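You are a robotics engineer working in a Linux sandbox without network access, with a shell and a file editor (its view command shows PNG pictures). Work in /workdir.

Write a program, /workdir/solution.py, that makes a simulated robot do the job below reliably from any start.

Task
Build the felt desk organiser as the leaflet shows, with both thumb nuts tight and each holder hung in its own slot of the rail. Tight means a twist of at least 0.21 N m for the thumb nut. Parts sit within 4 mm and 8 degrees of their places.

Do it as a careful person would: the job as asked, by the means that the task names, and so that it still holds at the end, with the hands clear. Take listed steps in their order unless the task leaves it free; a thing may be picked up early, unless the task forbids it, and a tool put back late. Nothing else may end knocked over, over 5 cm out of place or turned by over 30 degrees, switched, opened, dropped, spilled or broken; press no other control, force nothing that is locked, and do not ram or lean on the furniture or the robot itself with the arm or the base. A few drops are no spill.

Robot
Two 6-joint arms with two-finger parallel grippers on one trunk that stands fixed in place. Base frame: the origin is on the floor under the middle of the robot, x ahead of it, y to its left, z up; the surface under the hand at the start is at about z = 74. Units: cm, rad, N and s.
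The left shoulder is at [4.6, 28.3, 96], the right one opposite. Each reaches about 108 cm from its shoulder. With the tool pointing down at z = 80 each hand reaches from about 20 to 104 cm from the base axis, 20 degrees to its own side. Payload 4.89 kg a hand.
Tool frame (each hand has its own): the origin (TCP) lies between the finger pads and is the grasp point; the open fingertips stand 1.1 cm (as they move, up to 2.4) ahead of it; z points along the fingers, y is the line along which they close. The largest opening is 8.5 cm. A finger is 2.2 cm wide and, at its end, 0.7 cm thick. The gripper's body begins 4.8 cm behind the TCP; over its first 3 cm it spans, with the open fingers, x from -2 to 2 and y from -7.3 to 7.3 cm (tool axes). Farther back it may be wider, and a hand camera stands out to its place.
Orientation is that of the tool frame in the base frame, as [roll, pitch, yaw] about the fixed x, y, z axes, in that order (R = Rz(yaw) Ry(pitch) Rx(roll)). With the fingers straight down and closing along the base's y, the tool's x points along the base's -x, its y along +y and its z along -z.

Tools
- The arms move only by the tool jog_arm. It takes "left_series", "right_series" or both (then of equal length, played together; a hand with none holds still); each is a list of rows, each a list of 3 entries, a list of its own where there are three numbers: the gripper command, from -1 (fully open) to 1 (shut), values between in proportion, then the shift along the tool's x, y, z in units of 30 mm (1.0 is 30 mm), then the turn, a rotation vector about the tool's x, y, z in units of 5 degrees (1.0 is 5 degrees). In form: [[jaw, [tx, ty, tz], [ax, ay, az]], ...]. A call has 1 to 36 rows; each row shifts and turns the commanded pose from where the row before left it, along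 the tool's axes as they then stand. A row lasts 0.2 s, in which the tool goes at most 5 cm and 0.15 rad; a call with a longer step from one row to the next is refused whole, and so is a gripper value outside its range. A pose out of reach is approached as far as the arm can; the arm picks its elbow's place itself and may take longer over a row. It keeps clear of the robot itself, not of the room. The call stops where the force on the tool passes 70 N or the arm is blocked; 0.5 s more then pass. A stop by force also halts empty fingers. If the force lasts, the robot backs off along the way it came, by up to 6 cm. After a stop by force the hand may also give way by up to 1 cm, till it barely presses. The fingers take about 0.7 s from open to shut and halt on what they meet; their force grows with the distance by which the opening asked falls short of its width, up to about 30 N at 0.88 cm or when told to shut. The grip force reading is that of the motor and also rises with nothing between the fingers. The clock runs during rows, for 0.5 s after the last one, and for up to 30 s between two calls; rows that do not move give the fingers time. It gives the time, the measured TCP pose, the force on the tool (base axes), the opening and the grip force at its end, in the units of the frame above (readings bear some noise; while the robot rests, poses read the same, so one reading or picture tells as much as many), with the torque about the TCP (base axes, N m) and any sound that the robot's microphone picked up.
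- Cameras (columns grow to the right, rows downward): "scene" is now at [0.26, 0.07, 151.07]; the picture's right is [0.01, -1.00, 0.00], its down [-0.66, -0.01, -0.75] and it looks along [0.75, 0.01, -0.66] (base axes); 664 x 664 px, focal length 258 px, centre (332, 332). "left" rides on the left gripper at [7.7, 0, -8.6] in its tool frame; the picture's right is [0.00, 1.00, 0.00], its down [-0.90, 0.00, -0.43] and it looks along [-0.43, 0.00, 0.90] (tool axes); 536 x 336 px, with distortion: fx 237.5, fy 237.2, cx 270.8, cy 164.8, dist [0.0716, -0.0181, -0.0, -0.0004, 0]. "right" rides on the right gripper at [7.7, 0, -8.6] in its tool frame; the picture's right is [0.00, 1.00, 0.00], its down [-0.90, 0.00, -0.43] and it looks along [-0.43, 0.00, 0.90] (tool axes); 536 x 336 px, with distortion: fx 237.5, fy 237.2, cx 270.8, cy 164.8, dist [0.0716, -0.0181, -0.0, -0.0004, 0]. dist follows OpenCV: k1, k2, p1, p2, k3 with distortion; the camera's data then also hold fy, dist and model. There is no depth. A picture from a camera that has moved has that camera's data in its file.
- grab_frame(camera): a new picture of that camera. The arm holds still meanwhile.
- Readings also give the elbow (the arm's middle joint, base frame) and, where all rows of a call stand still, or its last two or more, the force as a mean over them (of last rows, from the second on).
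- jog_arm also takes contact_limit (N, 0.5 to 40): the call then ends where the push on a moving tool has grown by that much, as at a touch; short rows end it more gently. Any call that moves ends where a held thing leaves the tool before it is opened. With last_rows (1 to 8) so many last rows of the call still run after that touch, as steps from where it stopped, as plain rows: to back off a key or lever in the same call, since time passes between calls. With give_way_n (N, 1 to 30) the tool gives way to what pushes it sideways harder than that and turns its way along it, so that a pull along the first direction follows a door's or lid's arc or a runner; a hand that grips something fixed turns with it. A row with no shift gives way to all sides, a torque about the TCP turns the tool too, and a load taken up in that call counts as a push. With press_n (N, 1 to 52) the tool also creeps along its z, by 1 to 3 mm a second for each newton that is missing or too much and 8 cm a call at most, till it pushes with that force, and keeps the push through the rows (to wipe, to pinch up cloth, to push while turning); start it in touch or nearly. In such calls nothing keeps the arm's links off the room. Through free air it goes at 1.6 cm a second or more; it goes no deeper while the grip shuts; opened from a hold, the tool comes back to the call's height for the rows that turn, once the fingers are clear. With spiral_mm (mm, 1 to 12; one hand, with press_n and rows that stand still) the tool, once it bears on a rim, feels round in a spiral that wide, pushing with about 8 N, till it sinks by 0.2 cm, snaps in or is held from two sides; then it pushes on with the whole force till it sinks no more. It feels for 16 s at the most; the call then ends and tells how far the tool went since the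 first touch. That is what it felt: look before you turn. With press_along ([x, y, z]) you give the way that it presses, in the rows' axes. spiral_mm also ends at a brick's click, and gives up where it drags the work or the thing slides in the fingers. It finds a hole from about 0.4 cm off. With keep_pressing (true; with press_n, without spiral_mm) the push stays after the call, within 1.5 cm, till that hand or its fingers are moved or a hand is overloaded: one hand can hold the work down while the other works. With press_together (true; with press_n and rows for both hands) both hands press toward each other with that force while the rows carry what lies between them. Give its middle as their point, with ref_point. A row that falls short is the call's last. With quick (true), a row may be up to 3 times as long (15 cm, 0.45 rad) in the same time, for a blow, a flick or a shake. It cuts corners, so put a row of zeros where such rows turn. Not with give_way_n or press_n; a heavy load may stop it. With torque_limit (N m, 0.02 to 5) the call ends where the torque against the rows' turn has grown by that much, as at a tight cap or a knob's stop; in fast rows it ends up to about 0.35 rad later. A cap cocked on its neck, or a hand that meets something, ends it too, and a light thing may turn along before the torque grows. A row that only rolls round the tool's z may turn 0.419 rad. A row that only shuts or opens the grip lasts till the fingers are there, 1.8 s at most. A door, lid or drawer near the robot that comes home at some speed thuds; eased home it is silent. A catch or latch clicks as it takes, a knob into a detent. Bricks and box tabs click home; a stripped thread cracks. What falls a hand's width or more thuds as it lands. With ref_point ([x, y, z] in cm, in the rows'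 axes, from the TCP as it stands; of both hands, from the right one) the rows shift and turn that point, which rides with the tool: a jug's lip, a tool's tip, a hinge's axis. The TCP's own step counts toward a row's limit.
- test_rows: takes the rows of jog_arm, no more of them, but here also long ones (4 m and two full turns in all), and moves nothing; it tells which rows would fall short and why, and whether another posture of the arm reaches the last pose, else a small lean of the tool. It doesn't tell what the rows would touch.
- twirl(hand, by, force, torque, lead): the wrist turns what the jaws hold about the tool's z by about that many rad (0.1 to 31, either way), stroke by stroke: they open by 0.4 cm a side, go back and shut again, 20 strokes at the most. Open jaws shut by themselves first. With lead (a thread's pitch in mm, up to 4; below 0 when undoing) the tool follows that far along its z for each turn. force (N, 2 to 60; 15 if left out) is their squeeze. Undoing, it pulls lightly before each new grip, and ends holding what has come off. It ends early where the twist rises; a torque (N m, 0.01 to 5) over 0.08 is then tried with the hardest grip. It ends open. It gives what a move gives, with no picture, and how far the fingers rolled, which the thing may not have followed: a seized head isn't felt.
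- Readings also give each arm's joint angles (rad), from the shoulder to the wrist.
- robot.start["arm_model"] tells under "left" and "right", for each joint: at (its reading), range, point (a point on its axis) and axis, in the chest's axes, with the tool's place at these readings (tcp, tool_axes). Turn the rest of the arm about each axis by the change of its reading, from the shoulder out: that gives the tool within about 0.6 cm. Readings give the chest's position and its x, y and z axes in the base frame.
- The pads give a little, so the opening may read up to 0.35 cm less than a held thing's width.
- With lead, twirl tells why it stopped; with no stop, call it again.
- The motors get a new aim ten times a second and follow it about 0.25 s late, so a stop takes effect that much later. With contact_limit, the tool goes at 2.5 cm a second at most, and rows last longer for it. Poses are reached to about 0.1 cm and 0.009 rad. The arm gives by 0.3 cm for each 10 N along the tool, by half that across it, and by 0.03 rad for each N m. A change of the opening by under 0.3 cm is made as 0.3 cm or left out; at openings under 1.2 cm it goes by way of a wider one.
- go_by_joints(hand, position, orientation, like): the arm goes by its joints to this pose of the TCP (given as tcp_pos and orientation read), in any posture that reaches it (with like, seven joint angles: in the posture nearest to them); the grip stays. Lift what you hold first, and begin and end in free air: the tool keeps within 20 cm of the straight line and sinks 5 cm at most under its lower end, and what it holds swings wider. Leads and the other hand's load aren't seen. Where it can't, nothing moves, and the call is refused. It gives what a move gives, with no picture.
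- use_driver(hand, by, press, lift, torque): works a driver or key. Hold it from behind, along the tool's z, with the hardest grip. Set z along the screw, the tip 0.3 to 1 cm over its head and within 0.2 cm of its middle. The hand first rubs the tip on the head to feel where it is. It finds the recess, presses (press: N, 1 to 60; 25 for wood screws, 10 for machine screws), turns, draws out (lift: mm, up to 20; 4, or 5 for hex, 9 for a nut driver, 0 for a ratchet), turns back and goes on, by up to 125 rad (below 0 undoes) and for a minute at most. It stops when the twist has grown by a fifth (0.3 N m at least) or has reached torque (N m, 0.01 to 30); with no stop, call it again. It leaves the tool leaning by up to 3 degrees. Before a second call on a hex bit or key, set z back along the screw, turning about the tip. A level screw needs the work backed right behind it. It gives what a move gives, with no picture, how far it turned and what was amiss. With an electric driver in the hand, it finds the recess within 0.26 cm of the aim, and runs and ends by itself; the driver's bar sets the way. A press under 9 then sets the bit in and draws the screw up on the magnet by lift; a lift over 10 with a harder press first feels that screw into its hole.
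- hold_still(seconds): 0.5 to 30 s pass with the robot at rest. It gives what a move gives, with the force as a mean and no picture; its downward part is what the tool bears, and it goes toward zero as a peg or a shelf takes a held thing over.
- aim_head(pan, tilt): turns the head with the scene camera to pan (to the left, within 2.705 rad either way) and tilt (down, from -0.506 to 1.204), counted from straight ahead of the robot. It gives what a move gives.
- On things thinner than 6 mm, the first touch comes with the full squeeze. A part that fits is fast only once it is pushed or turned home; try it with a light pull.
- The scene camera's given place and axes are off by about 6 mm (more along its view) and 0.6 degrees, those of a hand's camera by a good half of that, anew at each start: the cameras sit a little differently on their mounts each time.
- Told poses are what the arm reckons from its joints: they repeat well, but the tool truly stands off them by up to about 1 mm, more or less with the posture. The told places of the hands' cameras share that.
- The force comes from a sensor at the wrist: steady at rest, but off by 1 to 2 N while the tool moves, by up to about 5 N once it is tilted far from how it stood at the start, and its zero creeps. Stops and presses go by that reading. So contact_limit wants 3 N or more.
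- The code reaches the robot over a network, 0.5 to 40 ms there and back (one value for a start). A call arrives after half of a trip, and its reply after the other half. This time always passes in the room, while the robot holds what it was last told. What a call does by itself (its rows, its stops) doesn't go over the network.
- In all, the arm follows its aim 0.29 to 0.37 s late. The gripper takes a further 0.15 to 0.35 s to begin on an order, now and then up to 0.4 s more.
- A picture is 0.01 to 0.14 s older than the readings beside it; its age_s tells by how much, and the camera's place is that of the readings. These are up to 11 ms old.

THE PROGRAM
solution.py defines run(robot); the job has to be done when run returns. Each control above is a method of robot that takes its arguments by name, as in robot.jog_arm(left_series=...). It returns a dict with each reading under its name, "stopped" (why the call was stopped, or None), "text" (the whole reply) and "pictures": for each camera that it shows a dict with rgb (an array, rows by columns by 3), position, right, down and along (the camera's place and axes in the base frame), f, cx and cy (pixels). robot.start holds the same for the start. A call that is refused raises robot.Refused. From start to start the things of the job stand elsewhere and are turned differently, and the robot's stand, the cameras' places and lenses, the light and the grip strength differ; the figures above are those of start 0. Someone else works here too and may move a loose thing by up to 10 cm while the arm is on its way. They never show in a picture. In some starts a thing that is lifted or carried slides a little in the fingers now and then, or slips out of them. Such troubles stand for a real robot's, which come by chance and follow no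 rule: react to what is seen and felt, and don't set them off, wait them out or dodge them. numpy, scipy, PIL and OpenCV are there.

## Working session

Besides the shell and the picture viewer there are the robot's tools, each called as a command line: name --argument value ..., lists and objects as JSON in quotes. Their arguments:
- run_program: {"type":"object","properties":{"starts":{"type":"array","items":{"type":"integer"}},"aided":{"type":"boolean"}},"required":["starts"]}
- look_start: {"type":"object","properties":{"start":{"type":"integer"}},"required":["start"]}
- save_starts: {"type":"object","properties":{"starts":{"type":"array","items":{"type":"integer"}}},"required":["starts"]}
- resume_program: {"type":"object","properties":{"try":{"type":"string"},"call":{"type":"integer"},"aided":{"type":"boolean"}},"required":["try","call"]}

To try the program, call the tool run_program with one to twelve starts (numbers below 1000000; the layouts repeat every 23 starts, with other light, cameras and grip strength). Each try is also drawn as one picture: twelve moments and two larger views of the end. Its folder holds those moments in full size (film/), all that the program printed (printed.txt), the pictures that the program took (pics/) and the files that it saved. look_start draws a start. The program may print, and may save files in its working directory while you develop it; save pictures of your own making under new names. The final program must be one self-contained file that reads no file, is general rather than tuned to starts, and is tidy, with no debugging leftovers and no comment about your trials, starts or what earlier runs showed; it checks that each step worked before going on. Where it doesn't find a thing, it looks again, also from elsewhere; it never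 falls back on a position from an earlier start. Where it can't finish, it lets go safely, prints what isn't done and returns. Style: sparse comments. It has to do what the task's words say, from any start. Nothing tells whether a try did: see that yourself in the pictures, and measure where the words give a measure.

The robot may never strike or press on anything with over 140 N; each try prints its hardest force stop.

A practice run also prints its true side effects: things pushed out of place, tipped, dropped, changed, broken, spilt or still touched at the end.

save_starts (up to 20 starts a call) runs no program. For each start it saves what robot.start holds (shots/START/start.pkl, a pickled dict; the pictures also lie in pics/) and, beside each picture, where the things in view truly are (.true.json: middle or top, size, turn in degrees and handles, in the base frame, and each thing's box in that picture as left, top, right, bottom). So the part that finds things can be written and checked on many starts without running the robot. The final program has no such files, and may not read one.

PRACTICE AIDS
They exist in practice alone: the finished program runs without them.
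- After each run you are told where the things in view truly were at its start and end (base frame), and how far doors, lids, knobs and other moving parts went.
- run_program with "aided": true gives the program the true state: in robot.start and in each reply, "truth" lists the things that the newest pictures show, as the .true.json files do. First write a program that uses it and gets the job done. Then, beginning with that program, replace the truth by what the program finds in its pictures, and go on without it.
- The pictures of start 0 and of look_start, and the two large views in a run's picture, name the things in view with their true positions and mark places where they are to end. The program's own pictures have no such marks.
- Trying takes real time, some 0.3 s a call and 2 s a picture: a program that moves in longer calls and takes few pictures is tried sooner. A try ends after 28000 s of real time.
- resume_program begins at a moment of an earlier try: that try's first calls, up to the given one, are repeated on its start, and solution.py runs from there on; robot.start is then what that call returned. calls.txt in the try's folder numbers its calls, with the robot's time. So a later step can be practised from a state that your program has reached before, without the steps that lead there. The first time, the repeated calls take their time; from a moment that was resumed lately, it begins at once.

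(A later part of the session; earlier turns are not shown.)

View /workdir/view/m0.png

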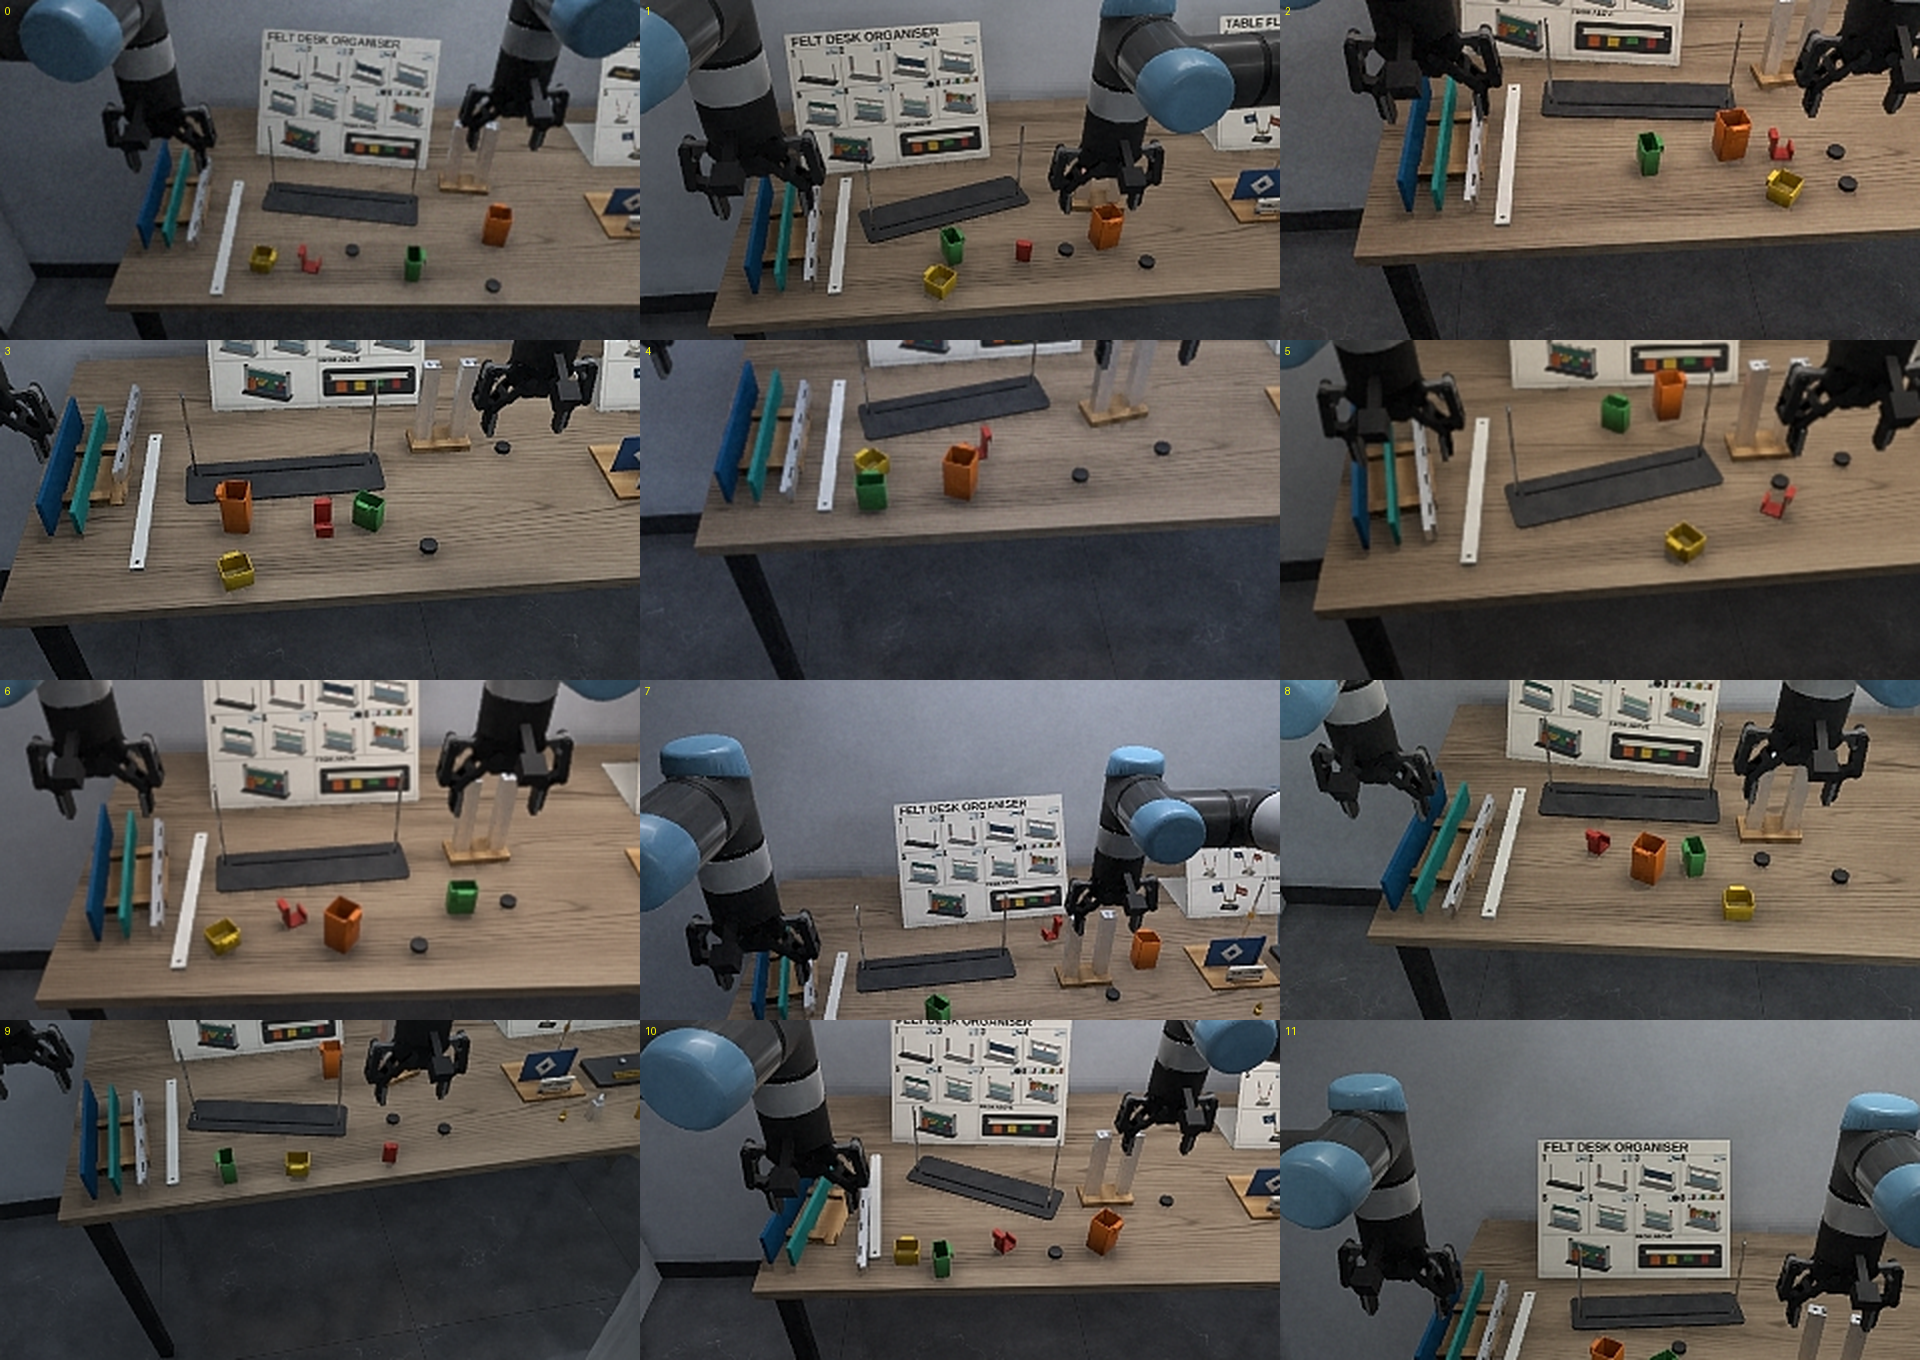

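View /workdir/view/m1.png

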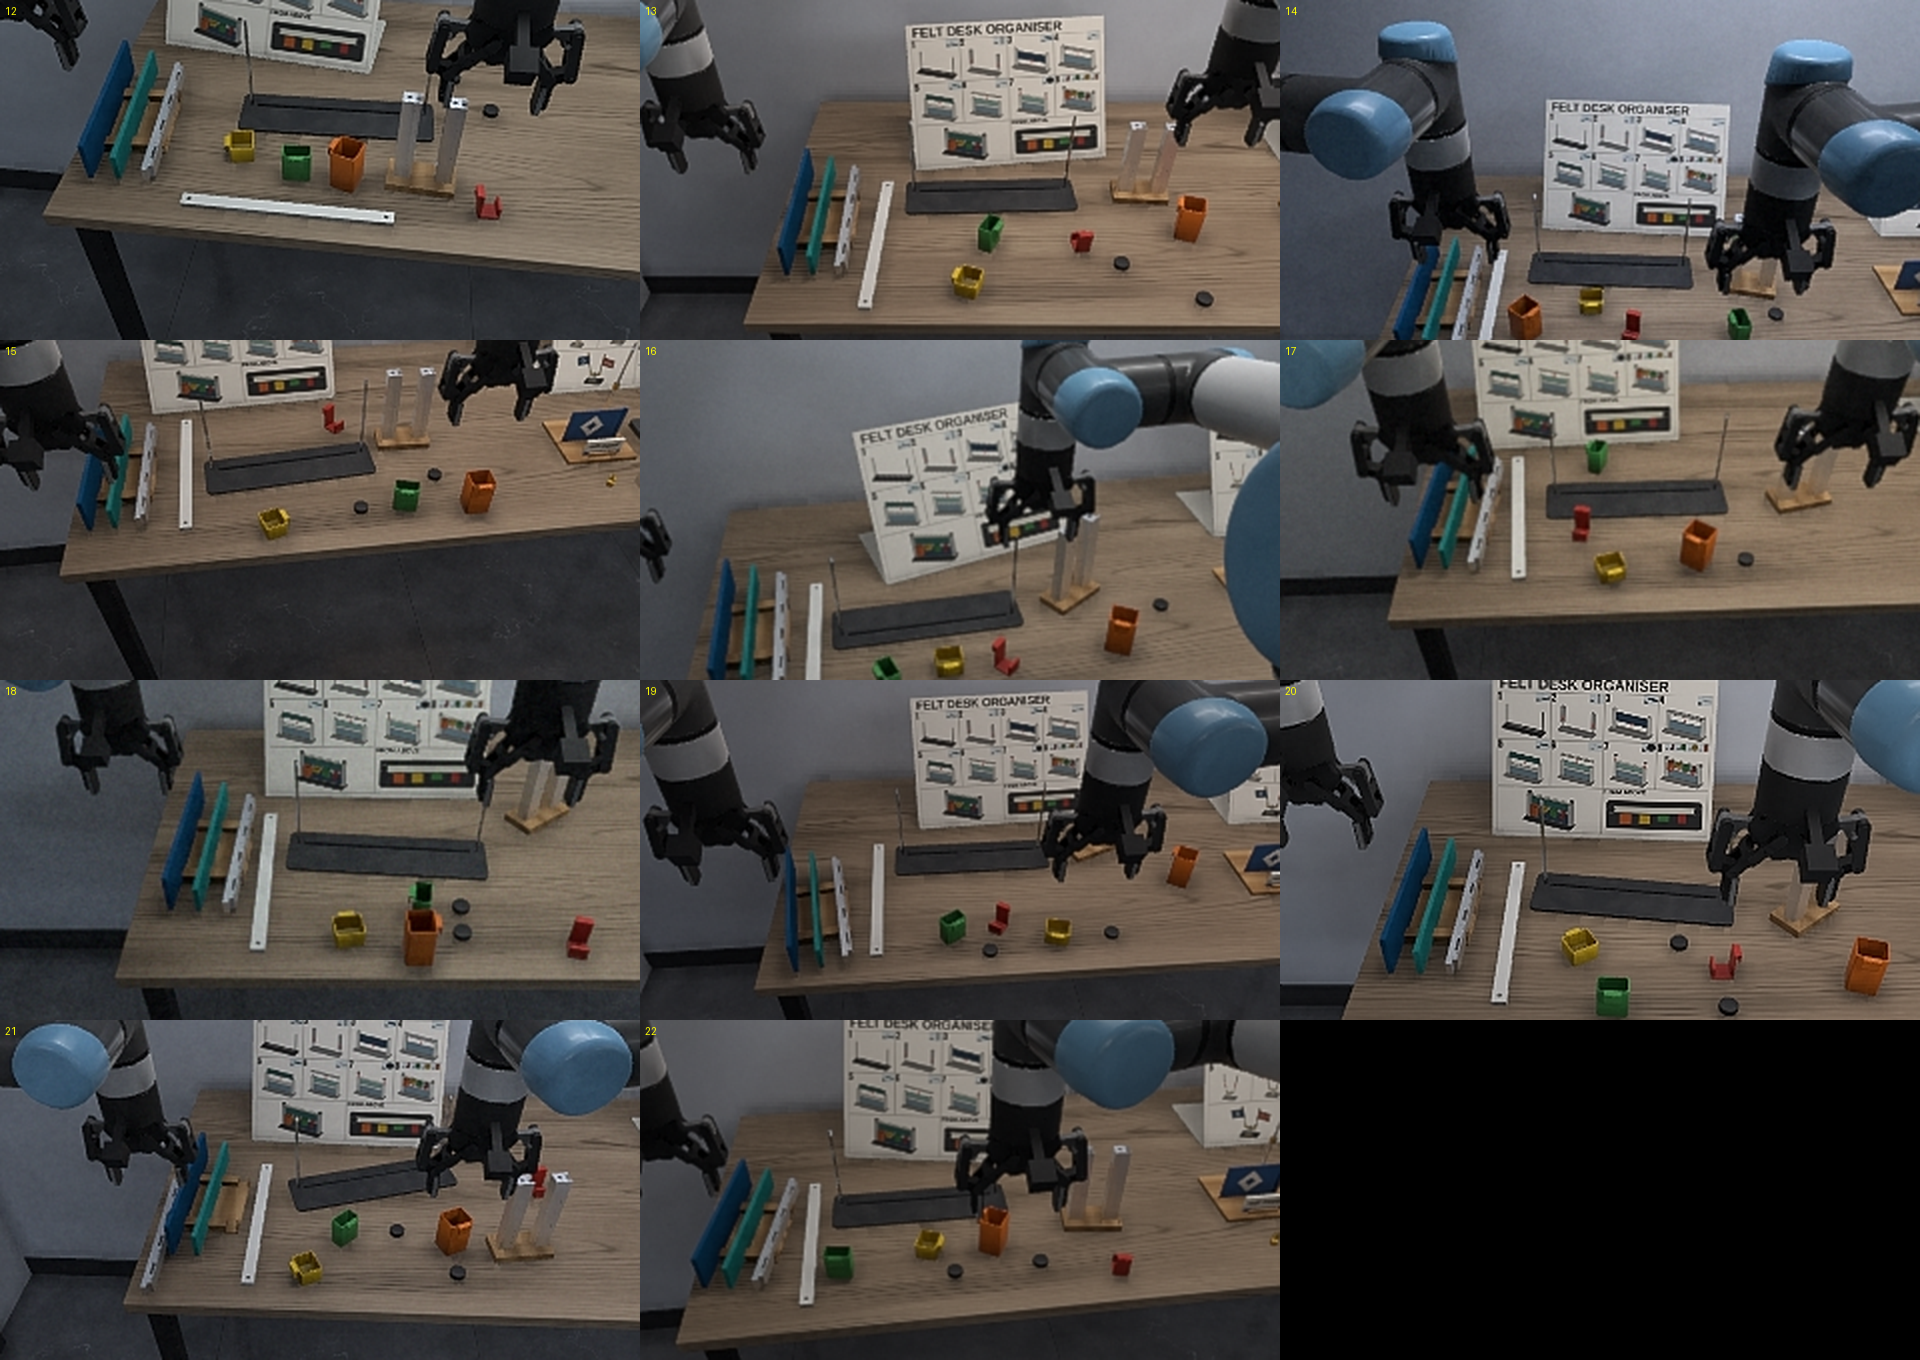

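```bash
cd /workdir; mkdir -p dev; cat > dev/lib0.py <<'E'
import numpy as np, cv2, time, pickle
from scipy.spatial.transform import Rotation as Rot

def Rz(a): return Rot.from_rotvec([0,0,a]).as_matrix()
def Ry(a): return Rot.from_rotvec([0,a,0]).as_matrix()
def Rx(a): return Rot.from_rotvec([a,0,0]).as_matrix()
DOWN=np.diag([-1.,1.,-1.])
CAM=np.array([7.7,0,-8.6])
D=np.radians
class Arm:
    def __init__(s,robot,name):
        s.r=robot; s.n=name; s.jaw=-1; s.upd(robot.start)
    def upd(s,o):
        s.o=o
        s.p=np.array(o[s.n+'_tcp_pos'],float); s.R=Rot.from_euler('xyz',o[s.n+'_orientation']).as_matrix()
    def rows(s,p,R,step=4.0,ang=0.13):
        w=Rot.from_matrix(s.R.T@R).as_rotvec(); d=np.array(p)-s.p
        n=int(max(1,np.ceil(np.linalg.norm(d)/step),np.ceil(np.linalg.norm(w)/ang)))
        out=[];Rc=s.R.copy()
        for i in range(n):
            out.append([s.jaw,list(map(float,Rc.T@d/n/3)),list(map(float,w/n/D(5)))])
            Rc=Rc@Rot.from_rotvec(w/n).as_matrix()
        return out
    def go(s,p,R=None,step=4.0,**k):
        R=s.R if R is None else R
        rows=s.rows(p,R,step)
        for i in range(0,len(rows),36):
            o=s.r.jog_arm(**{s.n+'_series':rows[i:i+36]},**k); s.upd(o)
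            if o['stopped']: print('STOP',o['stopped']); break
        print(s.n,'go',np.round(p,2),'err',np.round(s.p-p,2),np.round(Rot.from_matrix(s.R@R.T).as_rotvec(),3),'F',o[s.n+'_ft_force'],'t',o['clock'])
        return o
    def grip(s,j):
        s.jaw=j
        o=s.r.jog_arm(**{s.n+'_series':[[j,[0,0,0],[0,0,0]]]}); s.upd(o); print('grip',j,o[s.n+'_opening'],o[s.n+'_grip_force']); return o
    def look(s):
        return s.r.grab_frame(camera=s.n)
    def camgo(s,c,R):
        return s.go(np.array(c)-R@CAM,R)
E
cat dev/lib0.py - > solution.py <<'E'
def run(robot):
    L=Arm(robot,'left'); R=Arm(robot,'right')
    o=L.go(L.p+[0,0,6]); print(o['text']); print(o.keys())
    o=L.look(); print(o['text']); print(o.keys())
    R.go([60,-45,112],DOWN)
    Rt=Rz(D(-8))@Ry(D(-50))@DOWN
    L.camgo([70,0,112],Rt); L.look()
    for y,x in ((10,88.5),(0,87),(-10,85.6),(-18,84.5)):
        L.camgo([x,y,108],Rt); L.look()
    L.camgo([70,0,115],Rt)
    L.go([65,23,110],DOWN)
E
```

```text
(no output)
```

run_program --starts '[0]' --aided true

```text
start 0: the program ran to its end; ended at 16 s after 15 calls; force stops 0; side effects: none; picture: runs/003_start0/film.png
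truly, at the start (base frame, cm): organiser base middle [88.2, -3.3, 83.0], turned -99.0 degrees; grooved post middle [94.9, -28.8, 83.4], turned -97.0 degrees; grooved post middle [94.1, -35.3, 83.4], turned -97.0 degrees; wide felt panel middle [87.8, 37.0, 78.4], turned 3.0 degrees; narrow felt panel middle [88.0, 32.6, 77.3], turned 3.0 degrees; slotted rail middle [88.2, 27.7, 76.0], turned 3.0 degrees; top bar middle [78.8, 20.4, 74.5], turned 0.0 degrees; pen cup middle [77.5, -34.7, 77.7], turned -103.0 degrees; clip dish middle [70.0, 12.1, 75.6], turned 168.0 degrees; marker pocket middle [67.9, -16.9, 76.7], turned 174.0 degrees; cable hook middle [69.3, 3.2, 76.5], turned -14.0 degrees; thumb nut middle [63.9, -31.2, 74.8], turned 176.0 degrees; thumb nut middle [73.2, -5.2, 74.8], turned 82.0 degrees; peg holder middle [94.5, -31.9, 76.0], turned -97.0 degrees; slotted holder middle [88.0, 32.6, 75.1], turned -87.0 degrees
truly, at the end (base frame, cm): organiser base middle [88.2, -3.3, 83.0], turned -99.0 degrees; grooved post middle [94.9, -28.8, 83.4], turned -97.0 degrees; grooved post middle [94.1, -35.3, 83.4], turned -97.0 degrees; wide felt panel middle [87.8, 37.0, 78.4], turned 3.0 degrees; narrow felt panel middle [88.0, 32.6, 77.3], turned 3.0 degrees; slotted rail middle [88.2, 27.7, 76.0], turned 3.0 degrees; top bar middle [78.8, 20.4, 74.5], turned 0.0 degrees; pen cup middle [77.5, -34.7, 77.7], turned -103.0 degrees; clip dish middle [70.0, 12.1, 75.6], turned 168.0 degrees; marker pocket middle [67.9, -16.9, 76.7], turned 174.0 degrees; cable hook middle [69.3, 3.2, 76.5], turned -14.0 degrees; thumb nut middle [63.9, -31.2, 74.8], turned 176.0 degrees; thumb nut middle [73.2, -5.2, 74.8], turned 82.0 degrees; spear finial middle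 [70.5, -64.5, 75.5], turned 180.0 degrees; slotted holder middle [88.0, 32.6, 75.1], turned -87.0 degrees; welcome sign middle [78.8, -66.0, 77.0], turned -90.0 degrees
left go [ 60.6   22.91 111.97] err [-0.05  0.01  0.  ] [0. 0. 0.] F [0.4, 0.4, -0.8] t 1.8
clock: 1.8
left_tcp_pos: [60.55, 22.92, 111.97]
left_orientation: [3.14, -0.002, 3.14]
left_ft_force: [0.4, 0.4, -0.8]
left_moment: [-0.07, 0.06, -0.01]
left_opening: 8.53
left_grip_force: 0.0
left_joint angles: [0.103, 0.168, 0.0, 1.447, 1.613, 1.573, 0.103]
left_elbow: [13.01, 40.6, 137.91]
right_tcp_pos: [66.34, -26.79, 105.65]
right_orientation: [-3.141, 0.0, 3.14]
right_ft_force: [0.4, -0.7, 0.1]
right_moment: [0.08, 0.06, 0.0]
right_opening: 8.53
right_grip_force: 0.1
right_joint angles: [0.03, 0.291, 0.0, 1.456, 1.745, 1.571, 0.031]
right_elbow: [18.22, -40.89, 136.72]
left joints allow a turn about the tool's z of: [3.142, -2.967]
chest position: [-0.0, 0.0, 96.01]
chest axes: [[1.0, 0.0, 0.0], [0.0, 1.0, 0.0], [0.0, 0.0, 1.0]]
head pan, tilt: [0.009, 0.719]
dict_keys(['stopped', 'text', 'clock', 'left_tcp_pos', 'left_orientation', 'left_ft_force', 'left_moment', 'left_opening', 'left_grip_force', 'left_joint angles', 'left_elbow', 'right_tcp_pos', 'right_orientation', 'right_ft_force', 'right_moment', 'right_opening', 'right_grip_force', 'right_joint angles', 'right_elbow', "left joints allow a turn about the tool's z of", 'chest position', 'chest axes', 'head pan, tilt', 'truth', 'pictures'])
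taken
dict_keys(['stopped', 'text', 'taken', 'truth', 'pictures'])
right go [ 60 -45 112] err [ 0.02 -0.02  0.01] [ 0.002 -0.002 -0.002] F [0.4, 0.4, -0.5] t 3.7
left go [ 81.43  -1.61 112.37] err [-0.01  0.04 -0.03] [0.003 0.006 0.003] F [-2.2, -0.9, -0.2] t 6.1
left go [ 99.93   8.39 108.37] err [ 0.09 -0.    0.02] [ 0.001 -0.003 -0.003] F [-2.1, -0.6, -0.4] t 8.2
left go [ 98.43  -1.61 108.37] err [-0.05 -0.05  0.1 ] [ 0.002 -0.006 -0.001] F [-1.6, -0.6, -0.3] t 9.5
left go [ 97.03 -11.61 108.37] err [ 0.52  4.46 -0.1 ] [-0.003  0.001 -0.   ] F [-1.6, -0.6, -0.8] t 10.9
left go [ 95.93 -19.61 108.37] err [ 1.47 12.16 -0.03] [-0.004 -0.003 -0.   ] F [-1.5, -0.9, 0.1] t 11.8
left go [ 81.43  -1.61 115.37] err [0.02 0.07 0.03] [-0.005 -0.005 -0.   ] F [-1.9, -1.4, -0.7] t 13.6
left go [ 65  23 110] err [-0.09 -0.04  0.14] [0.004 0.002 0.001] F [0.1, 0.0, -0.2] t 16.1
```

```bash
cd /workdir; ls -R runs/003_start0; cat runs/003_start0/calls.txt | cut -c1-200
```

```text
runs/003_start0:
calls.txt
film
film.png
pics
printed.txt
solution.py

runs/003_start0/film:
00_0s.png
01_0s.png
02_6s.png
03_6s.png
04_6s.png
05_6s.png
06_12s.png
07_12s.png
08_12s.png
09_12s.png
10_16s.png
11_16s.png

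runs/003_start0/pics:
000_left.json
000_left.png
000_right.json
000_right.png
000_scene.json
000_scene.png
002_left.json
002_left.png
006_left.json
006_left.png
008_left.json
008_left.png
010_left.json
010_left.png
012_left.json
012_left.png
015_left.json
015_left.png
1 1.8 s jog_arm
2 1.8 s grab_frame
3 3.7 s jog_arm
4 6.1 s jog_arm
5 6.1 s grab_frame
6 8.2 s jog_arm
7 8.2 s grab_frame
8 9.5 s jog_arm
9 9.5 s grab_frame
10 10.9 s jog_arm
11 10.9 s grab_frame
12 11.8 s jog_arm
13 11.8 s grab_frame
14 13.6 s jog_arm
15 16.1 s jog_arm
```

```bash
cd /workdir; cat > tools/mont.py <<'E'
import sys
from PIL import Image, ImageDraw
# mont.py out cols scale rot files...
out,cols,sc,rot=sys.argv[1],int(sys.argv[2]),float(sys.argv[3]),int(sys.argv[4]); fs=sys.argv[5:]
ims=[Image.open(f).convert('RGB').rotate(rot) for f in fs]
w=int(max(i.width for i in ims)*sc);h=int(max(i.height for i in ims)*sc)
M=Image.new('RGB',(w*cols,h*((len(ims)+cols-1)//cols)))
for k,(i,f) in enumerate(zip(ims,fs)):
    i=i.resize((int(i.width*sc),int(i.height*sc)),Image.LANCZOS); ImageDraw.Draw(i).text((4,4),f.split('/')[-1],fill=(255,255,0))
    M.paste(i,((k%cols)*w,(k//cols)*h))
M.save(out)
E
P=runs/003_start0/pics; python3 tools/mont.py view/a.png 2 1.8 180 $P/006_left.png $P/008_left.png $P/010_left.png $P/012_left.png
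```

```text
(no output)
```

View /workdir/view/a.png

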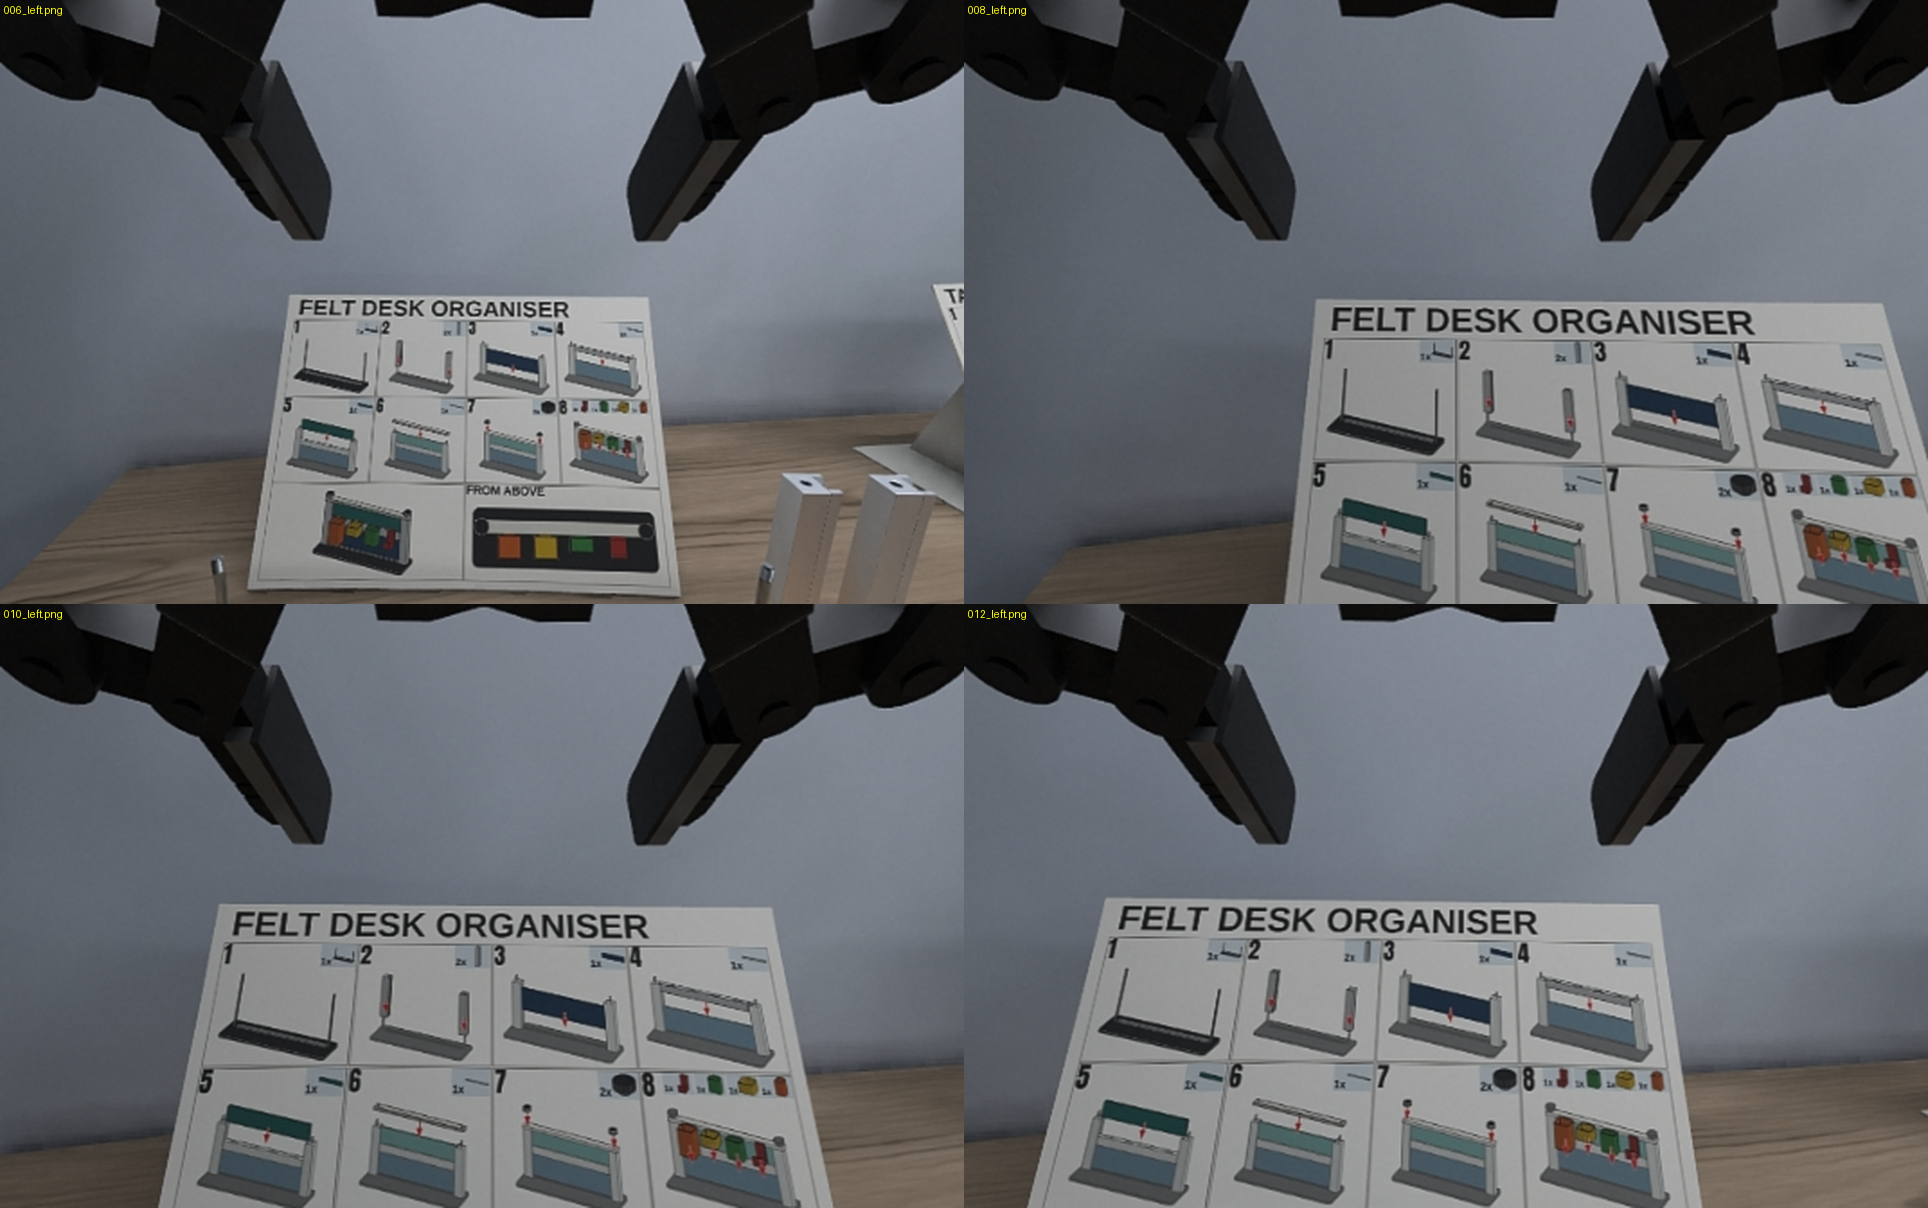

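View /workdir/runs/003_start0/film.png

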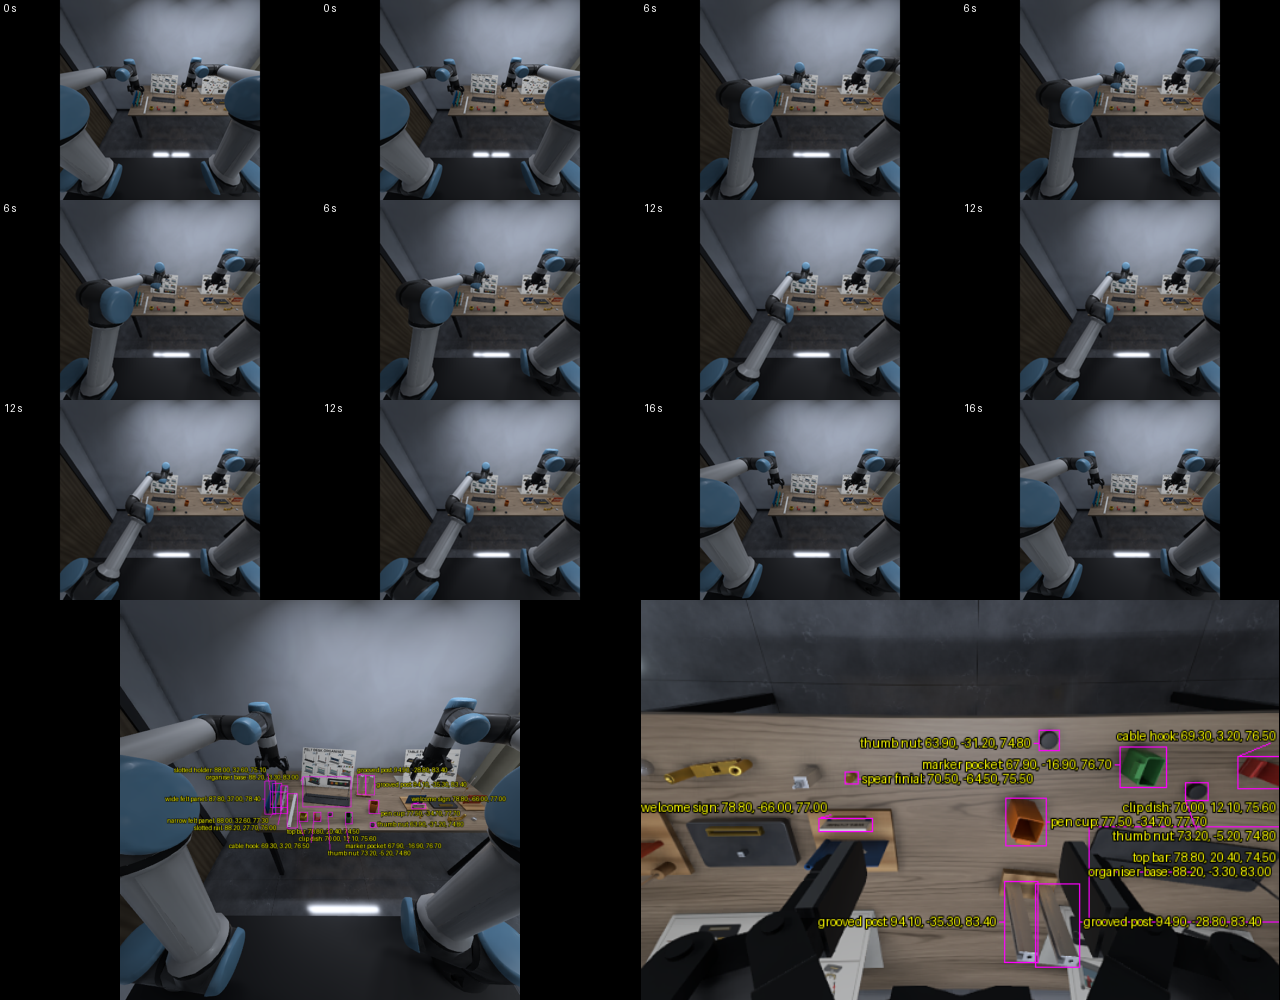

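```bash
cd /workdir
cat > dev/kin.py <<'E'
def ik(side,p,R):
    sg=1.0 if side=='left' else -1.0
    W=np.asarray(p)-24.22*R[:,2]-np.array([6,42*sg,96.0])
    r=np.hypot(W[0],W[1])
    az=np.arctan2(W[1],W[0])+sg*np.arcsin(min(1,13.36/r))
    u=np.array([np.cos(az),np.sin(az),0]); n=np.array([-u[1],u[0],0])
    a=np.cross(R[:,2],n); s=np.linalg.norm(a); a/=s
    V=W-9.98*a
    d=np.hypot(V@u,V[2])
    y0=np.cross(a,R[:,2])
    roll=np.arctan2(R[:,1]@np.cross(R[:,2],y0),R[:,1]@y0)
    return d,s,roll,az
E
cat dev/lib0.py dev/kin.py - > /tmp/t.py <<'E'
for s in range(0,23,5):
    d=pickle.load(open(f'shots/{s}/start.pkl','rb'))
    for n in ('left','right'):
        R=Rot.from_euler('xyz',d[n+'_orientation']).as_matrix()
        q=d[n+'_joint angles']
        print(n,np.round(ik(n,d[n+'_tcp_pos'],R),3),q,np.sqrt(42.5**2+39.2**2+2*42.5*39.2*np.cos(q[3])).round(2), d['chest position'],d[n+'_tcp_pos'])
    print({k:np.round(d['pictures']['left'][k],4) for k in ('f','fy','cx','cy','dist')},d['pictures']['left']['rgb'].shape,d['pictures']['scene']['f'],d['pictures']['scene']['rgb'].shape,d['head pan, tilt'],d['pictures']['scene']['position'])
import json
for s in range(23):
    d=pickle.load(open(f'shots/{s}/start.pkl','rb'))
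    out=[]
    for n in ('left','right'):
        R=Rot.from_euler('xyz',d[n+'_orientation']).as_matrix(); P=d['pictures'][n]
        out+= [np.round(R.T@(P['position']-d[n+'_tcp_pos']),2),np.round(R.T@P['along'],3),P['f']]
    print(s,*out,d['pictures']['scene']['f'],json.load(open(f'shots/{s}/pics/000_scene.true.json'))['things'][0]['foot_top_z'])
E
python3 /tmp/t.py
```

```text
left [57.614  1.    -0.102 -0.104] [0.103, 0.185, 0.0, 1.58, 1.763, 1.573, 0.103] 57.55 [-0.0, 0.0, 96.01] [60.6, 22.91, 105.97]
right [6.1056e+01 1.0000e+00 3.2000e-02 3.1000e-02] [0.03, 0.291, 0.0, 1.456, 1.745, 1.571, 0.031] 61.03 [-0.0, 0.0, 96.01] [66.34, -26.79, 105.65]
{'f': np.float64(237.5), 'fy': np.float64(237.2), 'cx': np.float64(270.8), 'cy': np.float64(164.8), 'dist': array([ 0.0716, -0.0181, -0.    , -0.0004,  0.    ])} (336, 536, 3) 257.7 (664, 664, 3) [0.009, 0.719] [2.6000e-01 7.0000e-02 1.5107e+02]
left [58.078  1.    -0.249 -0.249] [0.25, 0.335, 0.0, 1.564, 1.899, 1.571, 0.25] 58.01 [-0.01, -0.01, 95.99] [61.94, 13.96, 99.3]
right [48.89   1.    -0.085 -0.087] [-0.087, -0.009, 0.0, 1.861, 1.854, 1.571, -0.087] 48.88 [-0.01, -0.01, 95.99] [54.28, -32.8, 103.44]
{'f': np.float64(237.5), 'fy': np.float64(237.2), 'cx': np.float64(270.8), 'cy': np.float64(164.8), 'dist': array([ 0.0716, -0.0181, -0.    , -0.0004,  0.    ])} (336, 536, 3) 345.0 (664, 664, 3) [-0.112, 0.84] [ -0.39  -0.91 150.03]
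left [53.654  1.    -0.234 -0.236] [0.234, 0.089, 0.0, 1.712, 1.801, 1.571, 0.234] 53.61 [-0.01, 0.0, 96.0] [53.44, 16.89, 105.15]
right [61.999  1.    -0.081 -0.081] [-0.082, 0.421, 0.0, 1.421, 1.84, 1.571, -0.082] 61.97 [-0.01, 0.0, 96.0] [71.96, -33.99, 100.07]
{'f': np.float64(237.5), 'fy': np.float64(237.2), 'cx': np.float64(270.8), 'cy': np.float64(164.8), 'dist': array([ 0.0716, -0.0181, -0.    , -0.0004,  0.    ])} (336, 536, 3) 270.4 (664, 664, 3) [-0.031, 0.75] [ 1.200e-01 -2.800e-01  1.508e+02]
left [52.496  1.    -0.119 -0.12 ] [0.119, 0.079, 0.0, 1.749, 1.827, 1.571, 0.119] 52.46 [0.02, -0.01, 96.0] [55.3, 22.6, 104.21]
right [55.086  1.    -0.064 -0.064] [-0.065, 0.145, 0.0, 1.663, 1.808, 1.571, -0.063] 55.1 [0.02, -0.01, 96.0] [60.94, -32.11, 104.63]
{'f': np.float64(237.5), 'fy': np.float64(237.2), 'cx': np.float64(270.8), 'cy': np.float64(164.8), 'dist': array([ 0.0716, -0.0181, -0.    , -0.0004,  0.    ])} (336, 536, 3) 280.5 (664, 664, 3) [-0.127, 0.846] [ -0.44  -1.05 149.98]
left [5.8489e+01 1.0000e+00 3.0000e-02 2.9000e-02] [-0.03, 0.195, 0.0, 1.55, 1.745, 1.573, -0.031] 58.41 [-0.01, 0.0, 96.01] [63.24, 30.32, 106.73]
right [54.296  1.     0.208  0.209] [0.208, 0.051, 0.0, 1.691, 1.742, 1.571, 0.208] 54.25 [-0.01, 0.0, 96.01] [52.95, -18.42, 107.56]
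{'f': np.float64(237.5), 'fy': np.float64(237.2), 'cx': np.float64(270.8), 'cy': np.float64(164.8), 'dist': array([ 0.0716, -0.0181, -0.    , -0.0004,  0.    ])} (336, 536, 3) 343.0 (664, 664, 3) [0.0, 0.698] [  0.36  -0.   151.26]
0 [ 7.67  0.03 -8.62] [-0.43   0.     0.903] 237.5 [ 7.64 -0.01 -8.62] [-0.429  0.     0.903] 237.5 257.7 [74.0, 92.1]
1 [ 7.67  0.03 -8.64] [-0.43  -0.001  0.903] 237.5 [ 7.65  0.01 -8.59] [-0.43  -0.     0.903] 237.5 292.1 [74.0, 92.1]
2 [ 7.73  0.01 -8.65] [-0.431  0.     0.902] 237.5 [ 7.66  0.02 -8.63] [-0.43   0.001  0.903] 237.5 329.2 [74.0, 92.1]
3 [ 7.65  0.03 -8.64] [-0.429 -0.002  0.903] 237.5 [ 7.63  0.01 -8.59] [-0.429  0.     0.903] 237.5 326.4 [74.0, 92.1]
4 [ 7.73  0.   -8.65] [-0.431  0.001  0.902] 237.5 [ 7.72  0.01 -8.61] [-0.432  0.     0.902] 237.5 326.5 [74.0, 92.1]
5 [ 7.85 -0.07 -8.58] [-0.43  -0.     0.903] 237.5 [ 7.67 -0.03 -8.6 ] [-0.429  0.     0.903] 237.5 345.0 [74.0, 92.1]
6 [ 7.7   0.02 -8.61] [-0.431  0.001  0.903] 237.5 [ 7.69  0.04 -8.62] [-0.43  -0.001  0.903] 237.5 321.2 [74.0, 92.1]
7 [ 7.68  0.02 -8.64] [-0.429  0.001  0.903] 237.5 [ 7.7   0.02 -8.62] [-0.429  0.001  0.903] 237.5 261.7 [74.0, 92.1]
8 [ 7.66  0.01 -8.64] [-0.432 -0.001  0.902] 237.5 [ 7.66  0.   -8.61] [-0.431 -0.001  0.902] 237.5 311.3 [74.0, 92.1]
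9 [ 7.67 -0.04 -8.62] [-0.429 -0.     0.903] 237.5 [ 7.71 -0.04 -8.62] [-0.429  0.     0.903] 237.5 257.4 [74.0, 92.1]
10 [ 7.7   0.01 -8.65] [-0.43  -0.001  0.903] 237.5 [ 7.76  0.01 -8.58] [-0.431 -0.001  0.903] 237.5 270.4 [74.0, 92.1]
11 [ 7.62  0.   -8.66] [-0.43   0.     0.903] 237.5 [ 7.66  0.   -8.58] [-0.43   0.     0.903] 237.5 308.0 [74.0, 92.1]
12 [ 7.69 -0.02 -8.66] [-0.432  0.     0.902] 237.5 [ 7.71 -0.   -8.63] [-0.43  -0.001  0.903] 237.5 325.3 [74.0, 92.1]
13 [ 7.7  -0.06 -8.62] [-0.431  0.     0.902] 237.5 [ 7.71 -0.04 -8.6 ] [-0.432 -0.001  0.902] 237.5 292.2 [74.0, 92.1]
14 [ 7.68 -0.05 -8.64] [-0.431  0.001  0.902] 237.5 [ 7.69 -0.03 -8.6 ] [-0.432 -0.001  0.902] 237.5 275.9 [74.0, 92.1]
15 [ 7.67 -0.03 -8.63] [-0.429  0.001  0.903] 237.5 [ 7.69 -0.   -8.6 ] [-0.429 -0.001  0.903] 237.5 280.5 [74.0, 92.1]
16 [ 7.7  -0.05 -8.64] [-0.432  0.001  0.902] 237.5 [ 7.66 -0.03 -8.62] [-0.432  0.001  0.902] 237.5 313.1 [74.0, 92.1]
17 [ 7.71 -0.03 -8.61] [-0.431 -0.001  0.902] 237.5 [ 7.72  0.   -8.6 ] [-0.431  0.     0.902] 237.5 303.0 [74.0, 92.1]
18 [ 7.7  -0.02 -8.62] [-0.432  0.     0.902] 237.5 [ 7.69  0.   -8.61] [-0.431  0.     0.902] 237.5 332.5 [74.0, 92.1]
19 [ 7.69 -0.07 -8.63] [-0.432  0.     0.902] 237.5 [ 7.67 -0.05 -8.61] [-0.431 -0.     0.902] 237.5 267.4 [74.0, 92.1]
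20 [ 7.72  0.   -8.64] [-0.429 -0.001  0.903] 237.5 [ 7.72  0.01 -8.6 ] [-0.429 -0.     0.903] 237.5 343.0 [74.0, 92.1]
21 [ 7.68 -0.03 -8.63] [-0.43  -0.     0.903] 237.5 [ 7.67 -0.05 -8.61] [-0.429  0.     0.903] 237.5 290.7 [74.0, 92.1]
22 [ 7.65 -0.02 -8.65] [-0.43  -0.001  0.903] 237.5 [ 7.64 -0.04 -8.59] [-0.431  0.002  0.902] 237.5 304.1 [74.0, 92.1]
```

```bash
cd /workdir; cat > dev/expl.py <<'E'
def view(A,T,az,dep,dist,safe=None):
    """camera looks at T heading az, depression dep"""
    R=Rz(D(az))@Ry(D(-(90-dep-25.5)))@DOWN
    al=R@np.array([-0.43,0,0.903])
    c=np.array(T)-dist*al
    p=c-R@CAM
    print('view',T,az,dep,dist,'ik',np.round(ik(A.n,p,R),2),'tcp',np.round(p,1))
    if safe is not None:
        A.go([A.p[0],A.p[1],max(safe,A.p[2])]); A.go([p[0],p[1],max(safe,p[2])],R)
    A.go(p,R)
    o=A.look()
    return o
E
cat dev/lib0.py dev/kin.py dev/expl.py - > solution.py <<'E'
def run(robot):
    print(robot.start['truth'][:2])
    L=Arm(robot,'left'); R=Arm(robot,'right')
    R.go([60,-45,108],DOWN)
    # clip dish, hook, nut
    for az,dep in ((0,90),(-60,65),(40,60),(-130,65)):
        view(L,[70,12.1,76],az,dep,15.5,88)
    for az,dep in ((-14,90),(-14,60),(-104,62),(40,60)):
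        view(L,[69.3,3.2,76.5],az,dep,16,88)
    view(L,[73.2,-3,75],-20,80,15,88)
    # top bar
    view(L,[64,20.4,75],0,90,15,88)
    view(L,[78,20.4,75],0,90,25,92)
    # rail
    view(L,[75,27,77],3,90,17,92)
    view(L,[75,27,77],3,50,19,92)
    view(L,[80,27.5,77],60,60,19,92)
    view(L,[88,27.7,77],93,70,21,95)
    view(L,[88,27.7,77],3,85,22,95)
    view(L,[84,27.7,77],-70,65,24,100)
    # base left end
    view(L,[91,12,75],-9,80,32,102)
    view(L,[91,12,77],-9,48,21,102)
    view(L,[91,12,91],-9,50,16,102)
    L.go([70,20,105]); L.go([60,30,108],DOWN)
    # right: marker, cup, posts
    for az,dep in ((-6,90),(-6,60),(84,62),(140,65)):
        view(R,[67.9,-16.9,78],az,dep,16,92)
    for az,dep in ((-13,90),(-13,55),(77,62),(-70,60)):
        view(R,[77.5,-34.7,80],az,dep,16,92)
    view(R,[94.5,-32,91],-7,70,15,100)
    view(R,[94.5,-32,91],-7,45,15,100)
    view(R,[94.5,-32,80],-7,35,22,100)
    view(R,[94.5,-32,86],50,40,22,100)
    view(R,[86,-18,75],-9,80,32,102)
    view(R,[86,-18,77],10,45,21,102)
    R.go([65,-25,100]); R.go([60,-30,108],DOWN)
E
```

```text
(no output)
```

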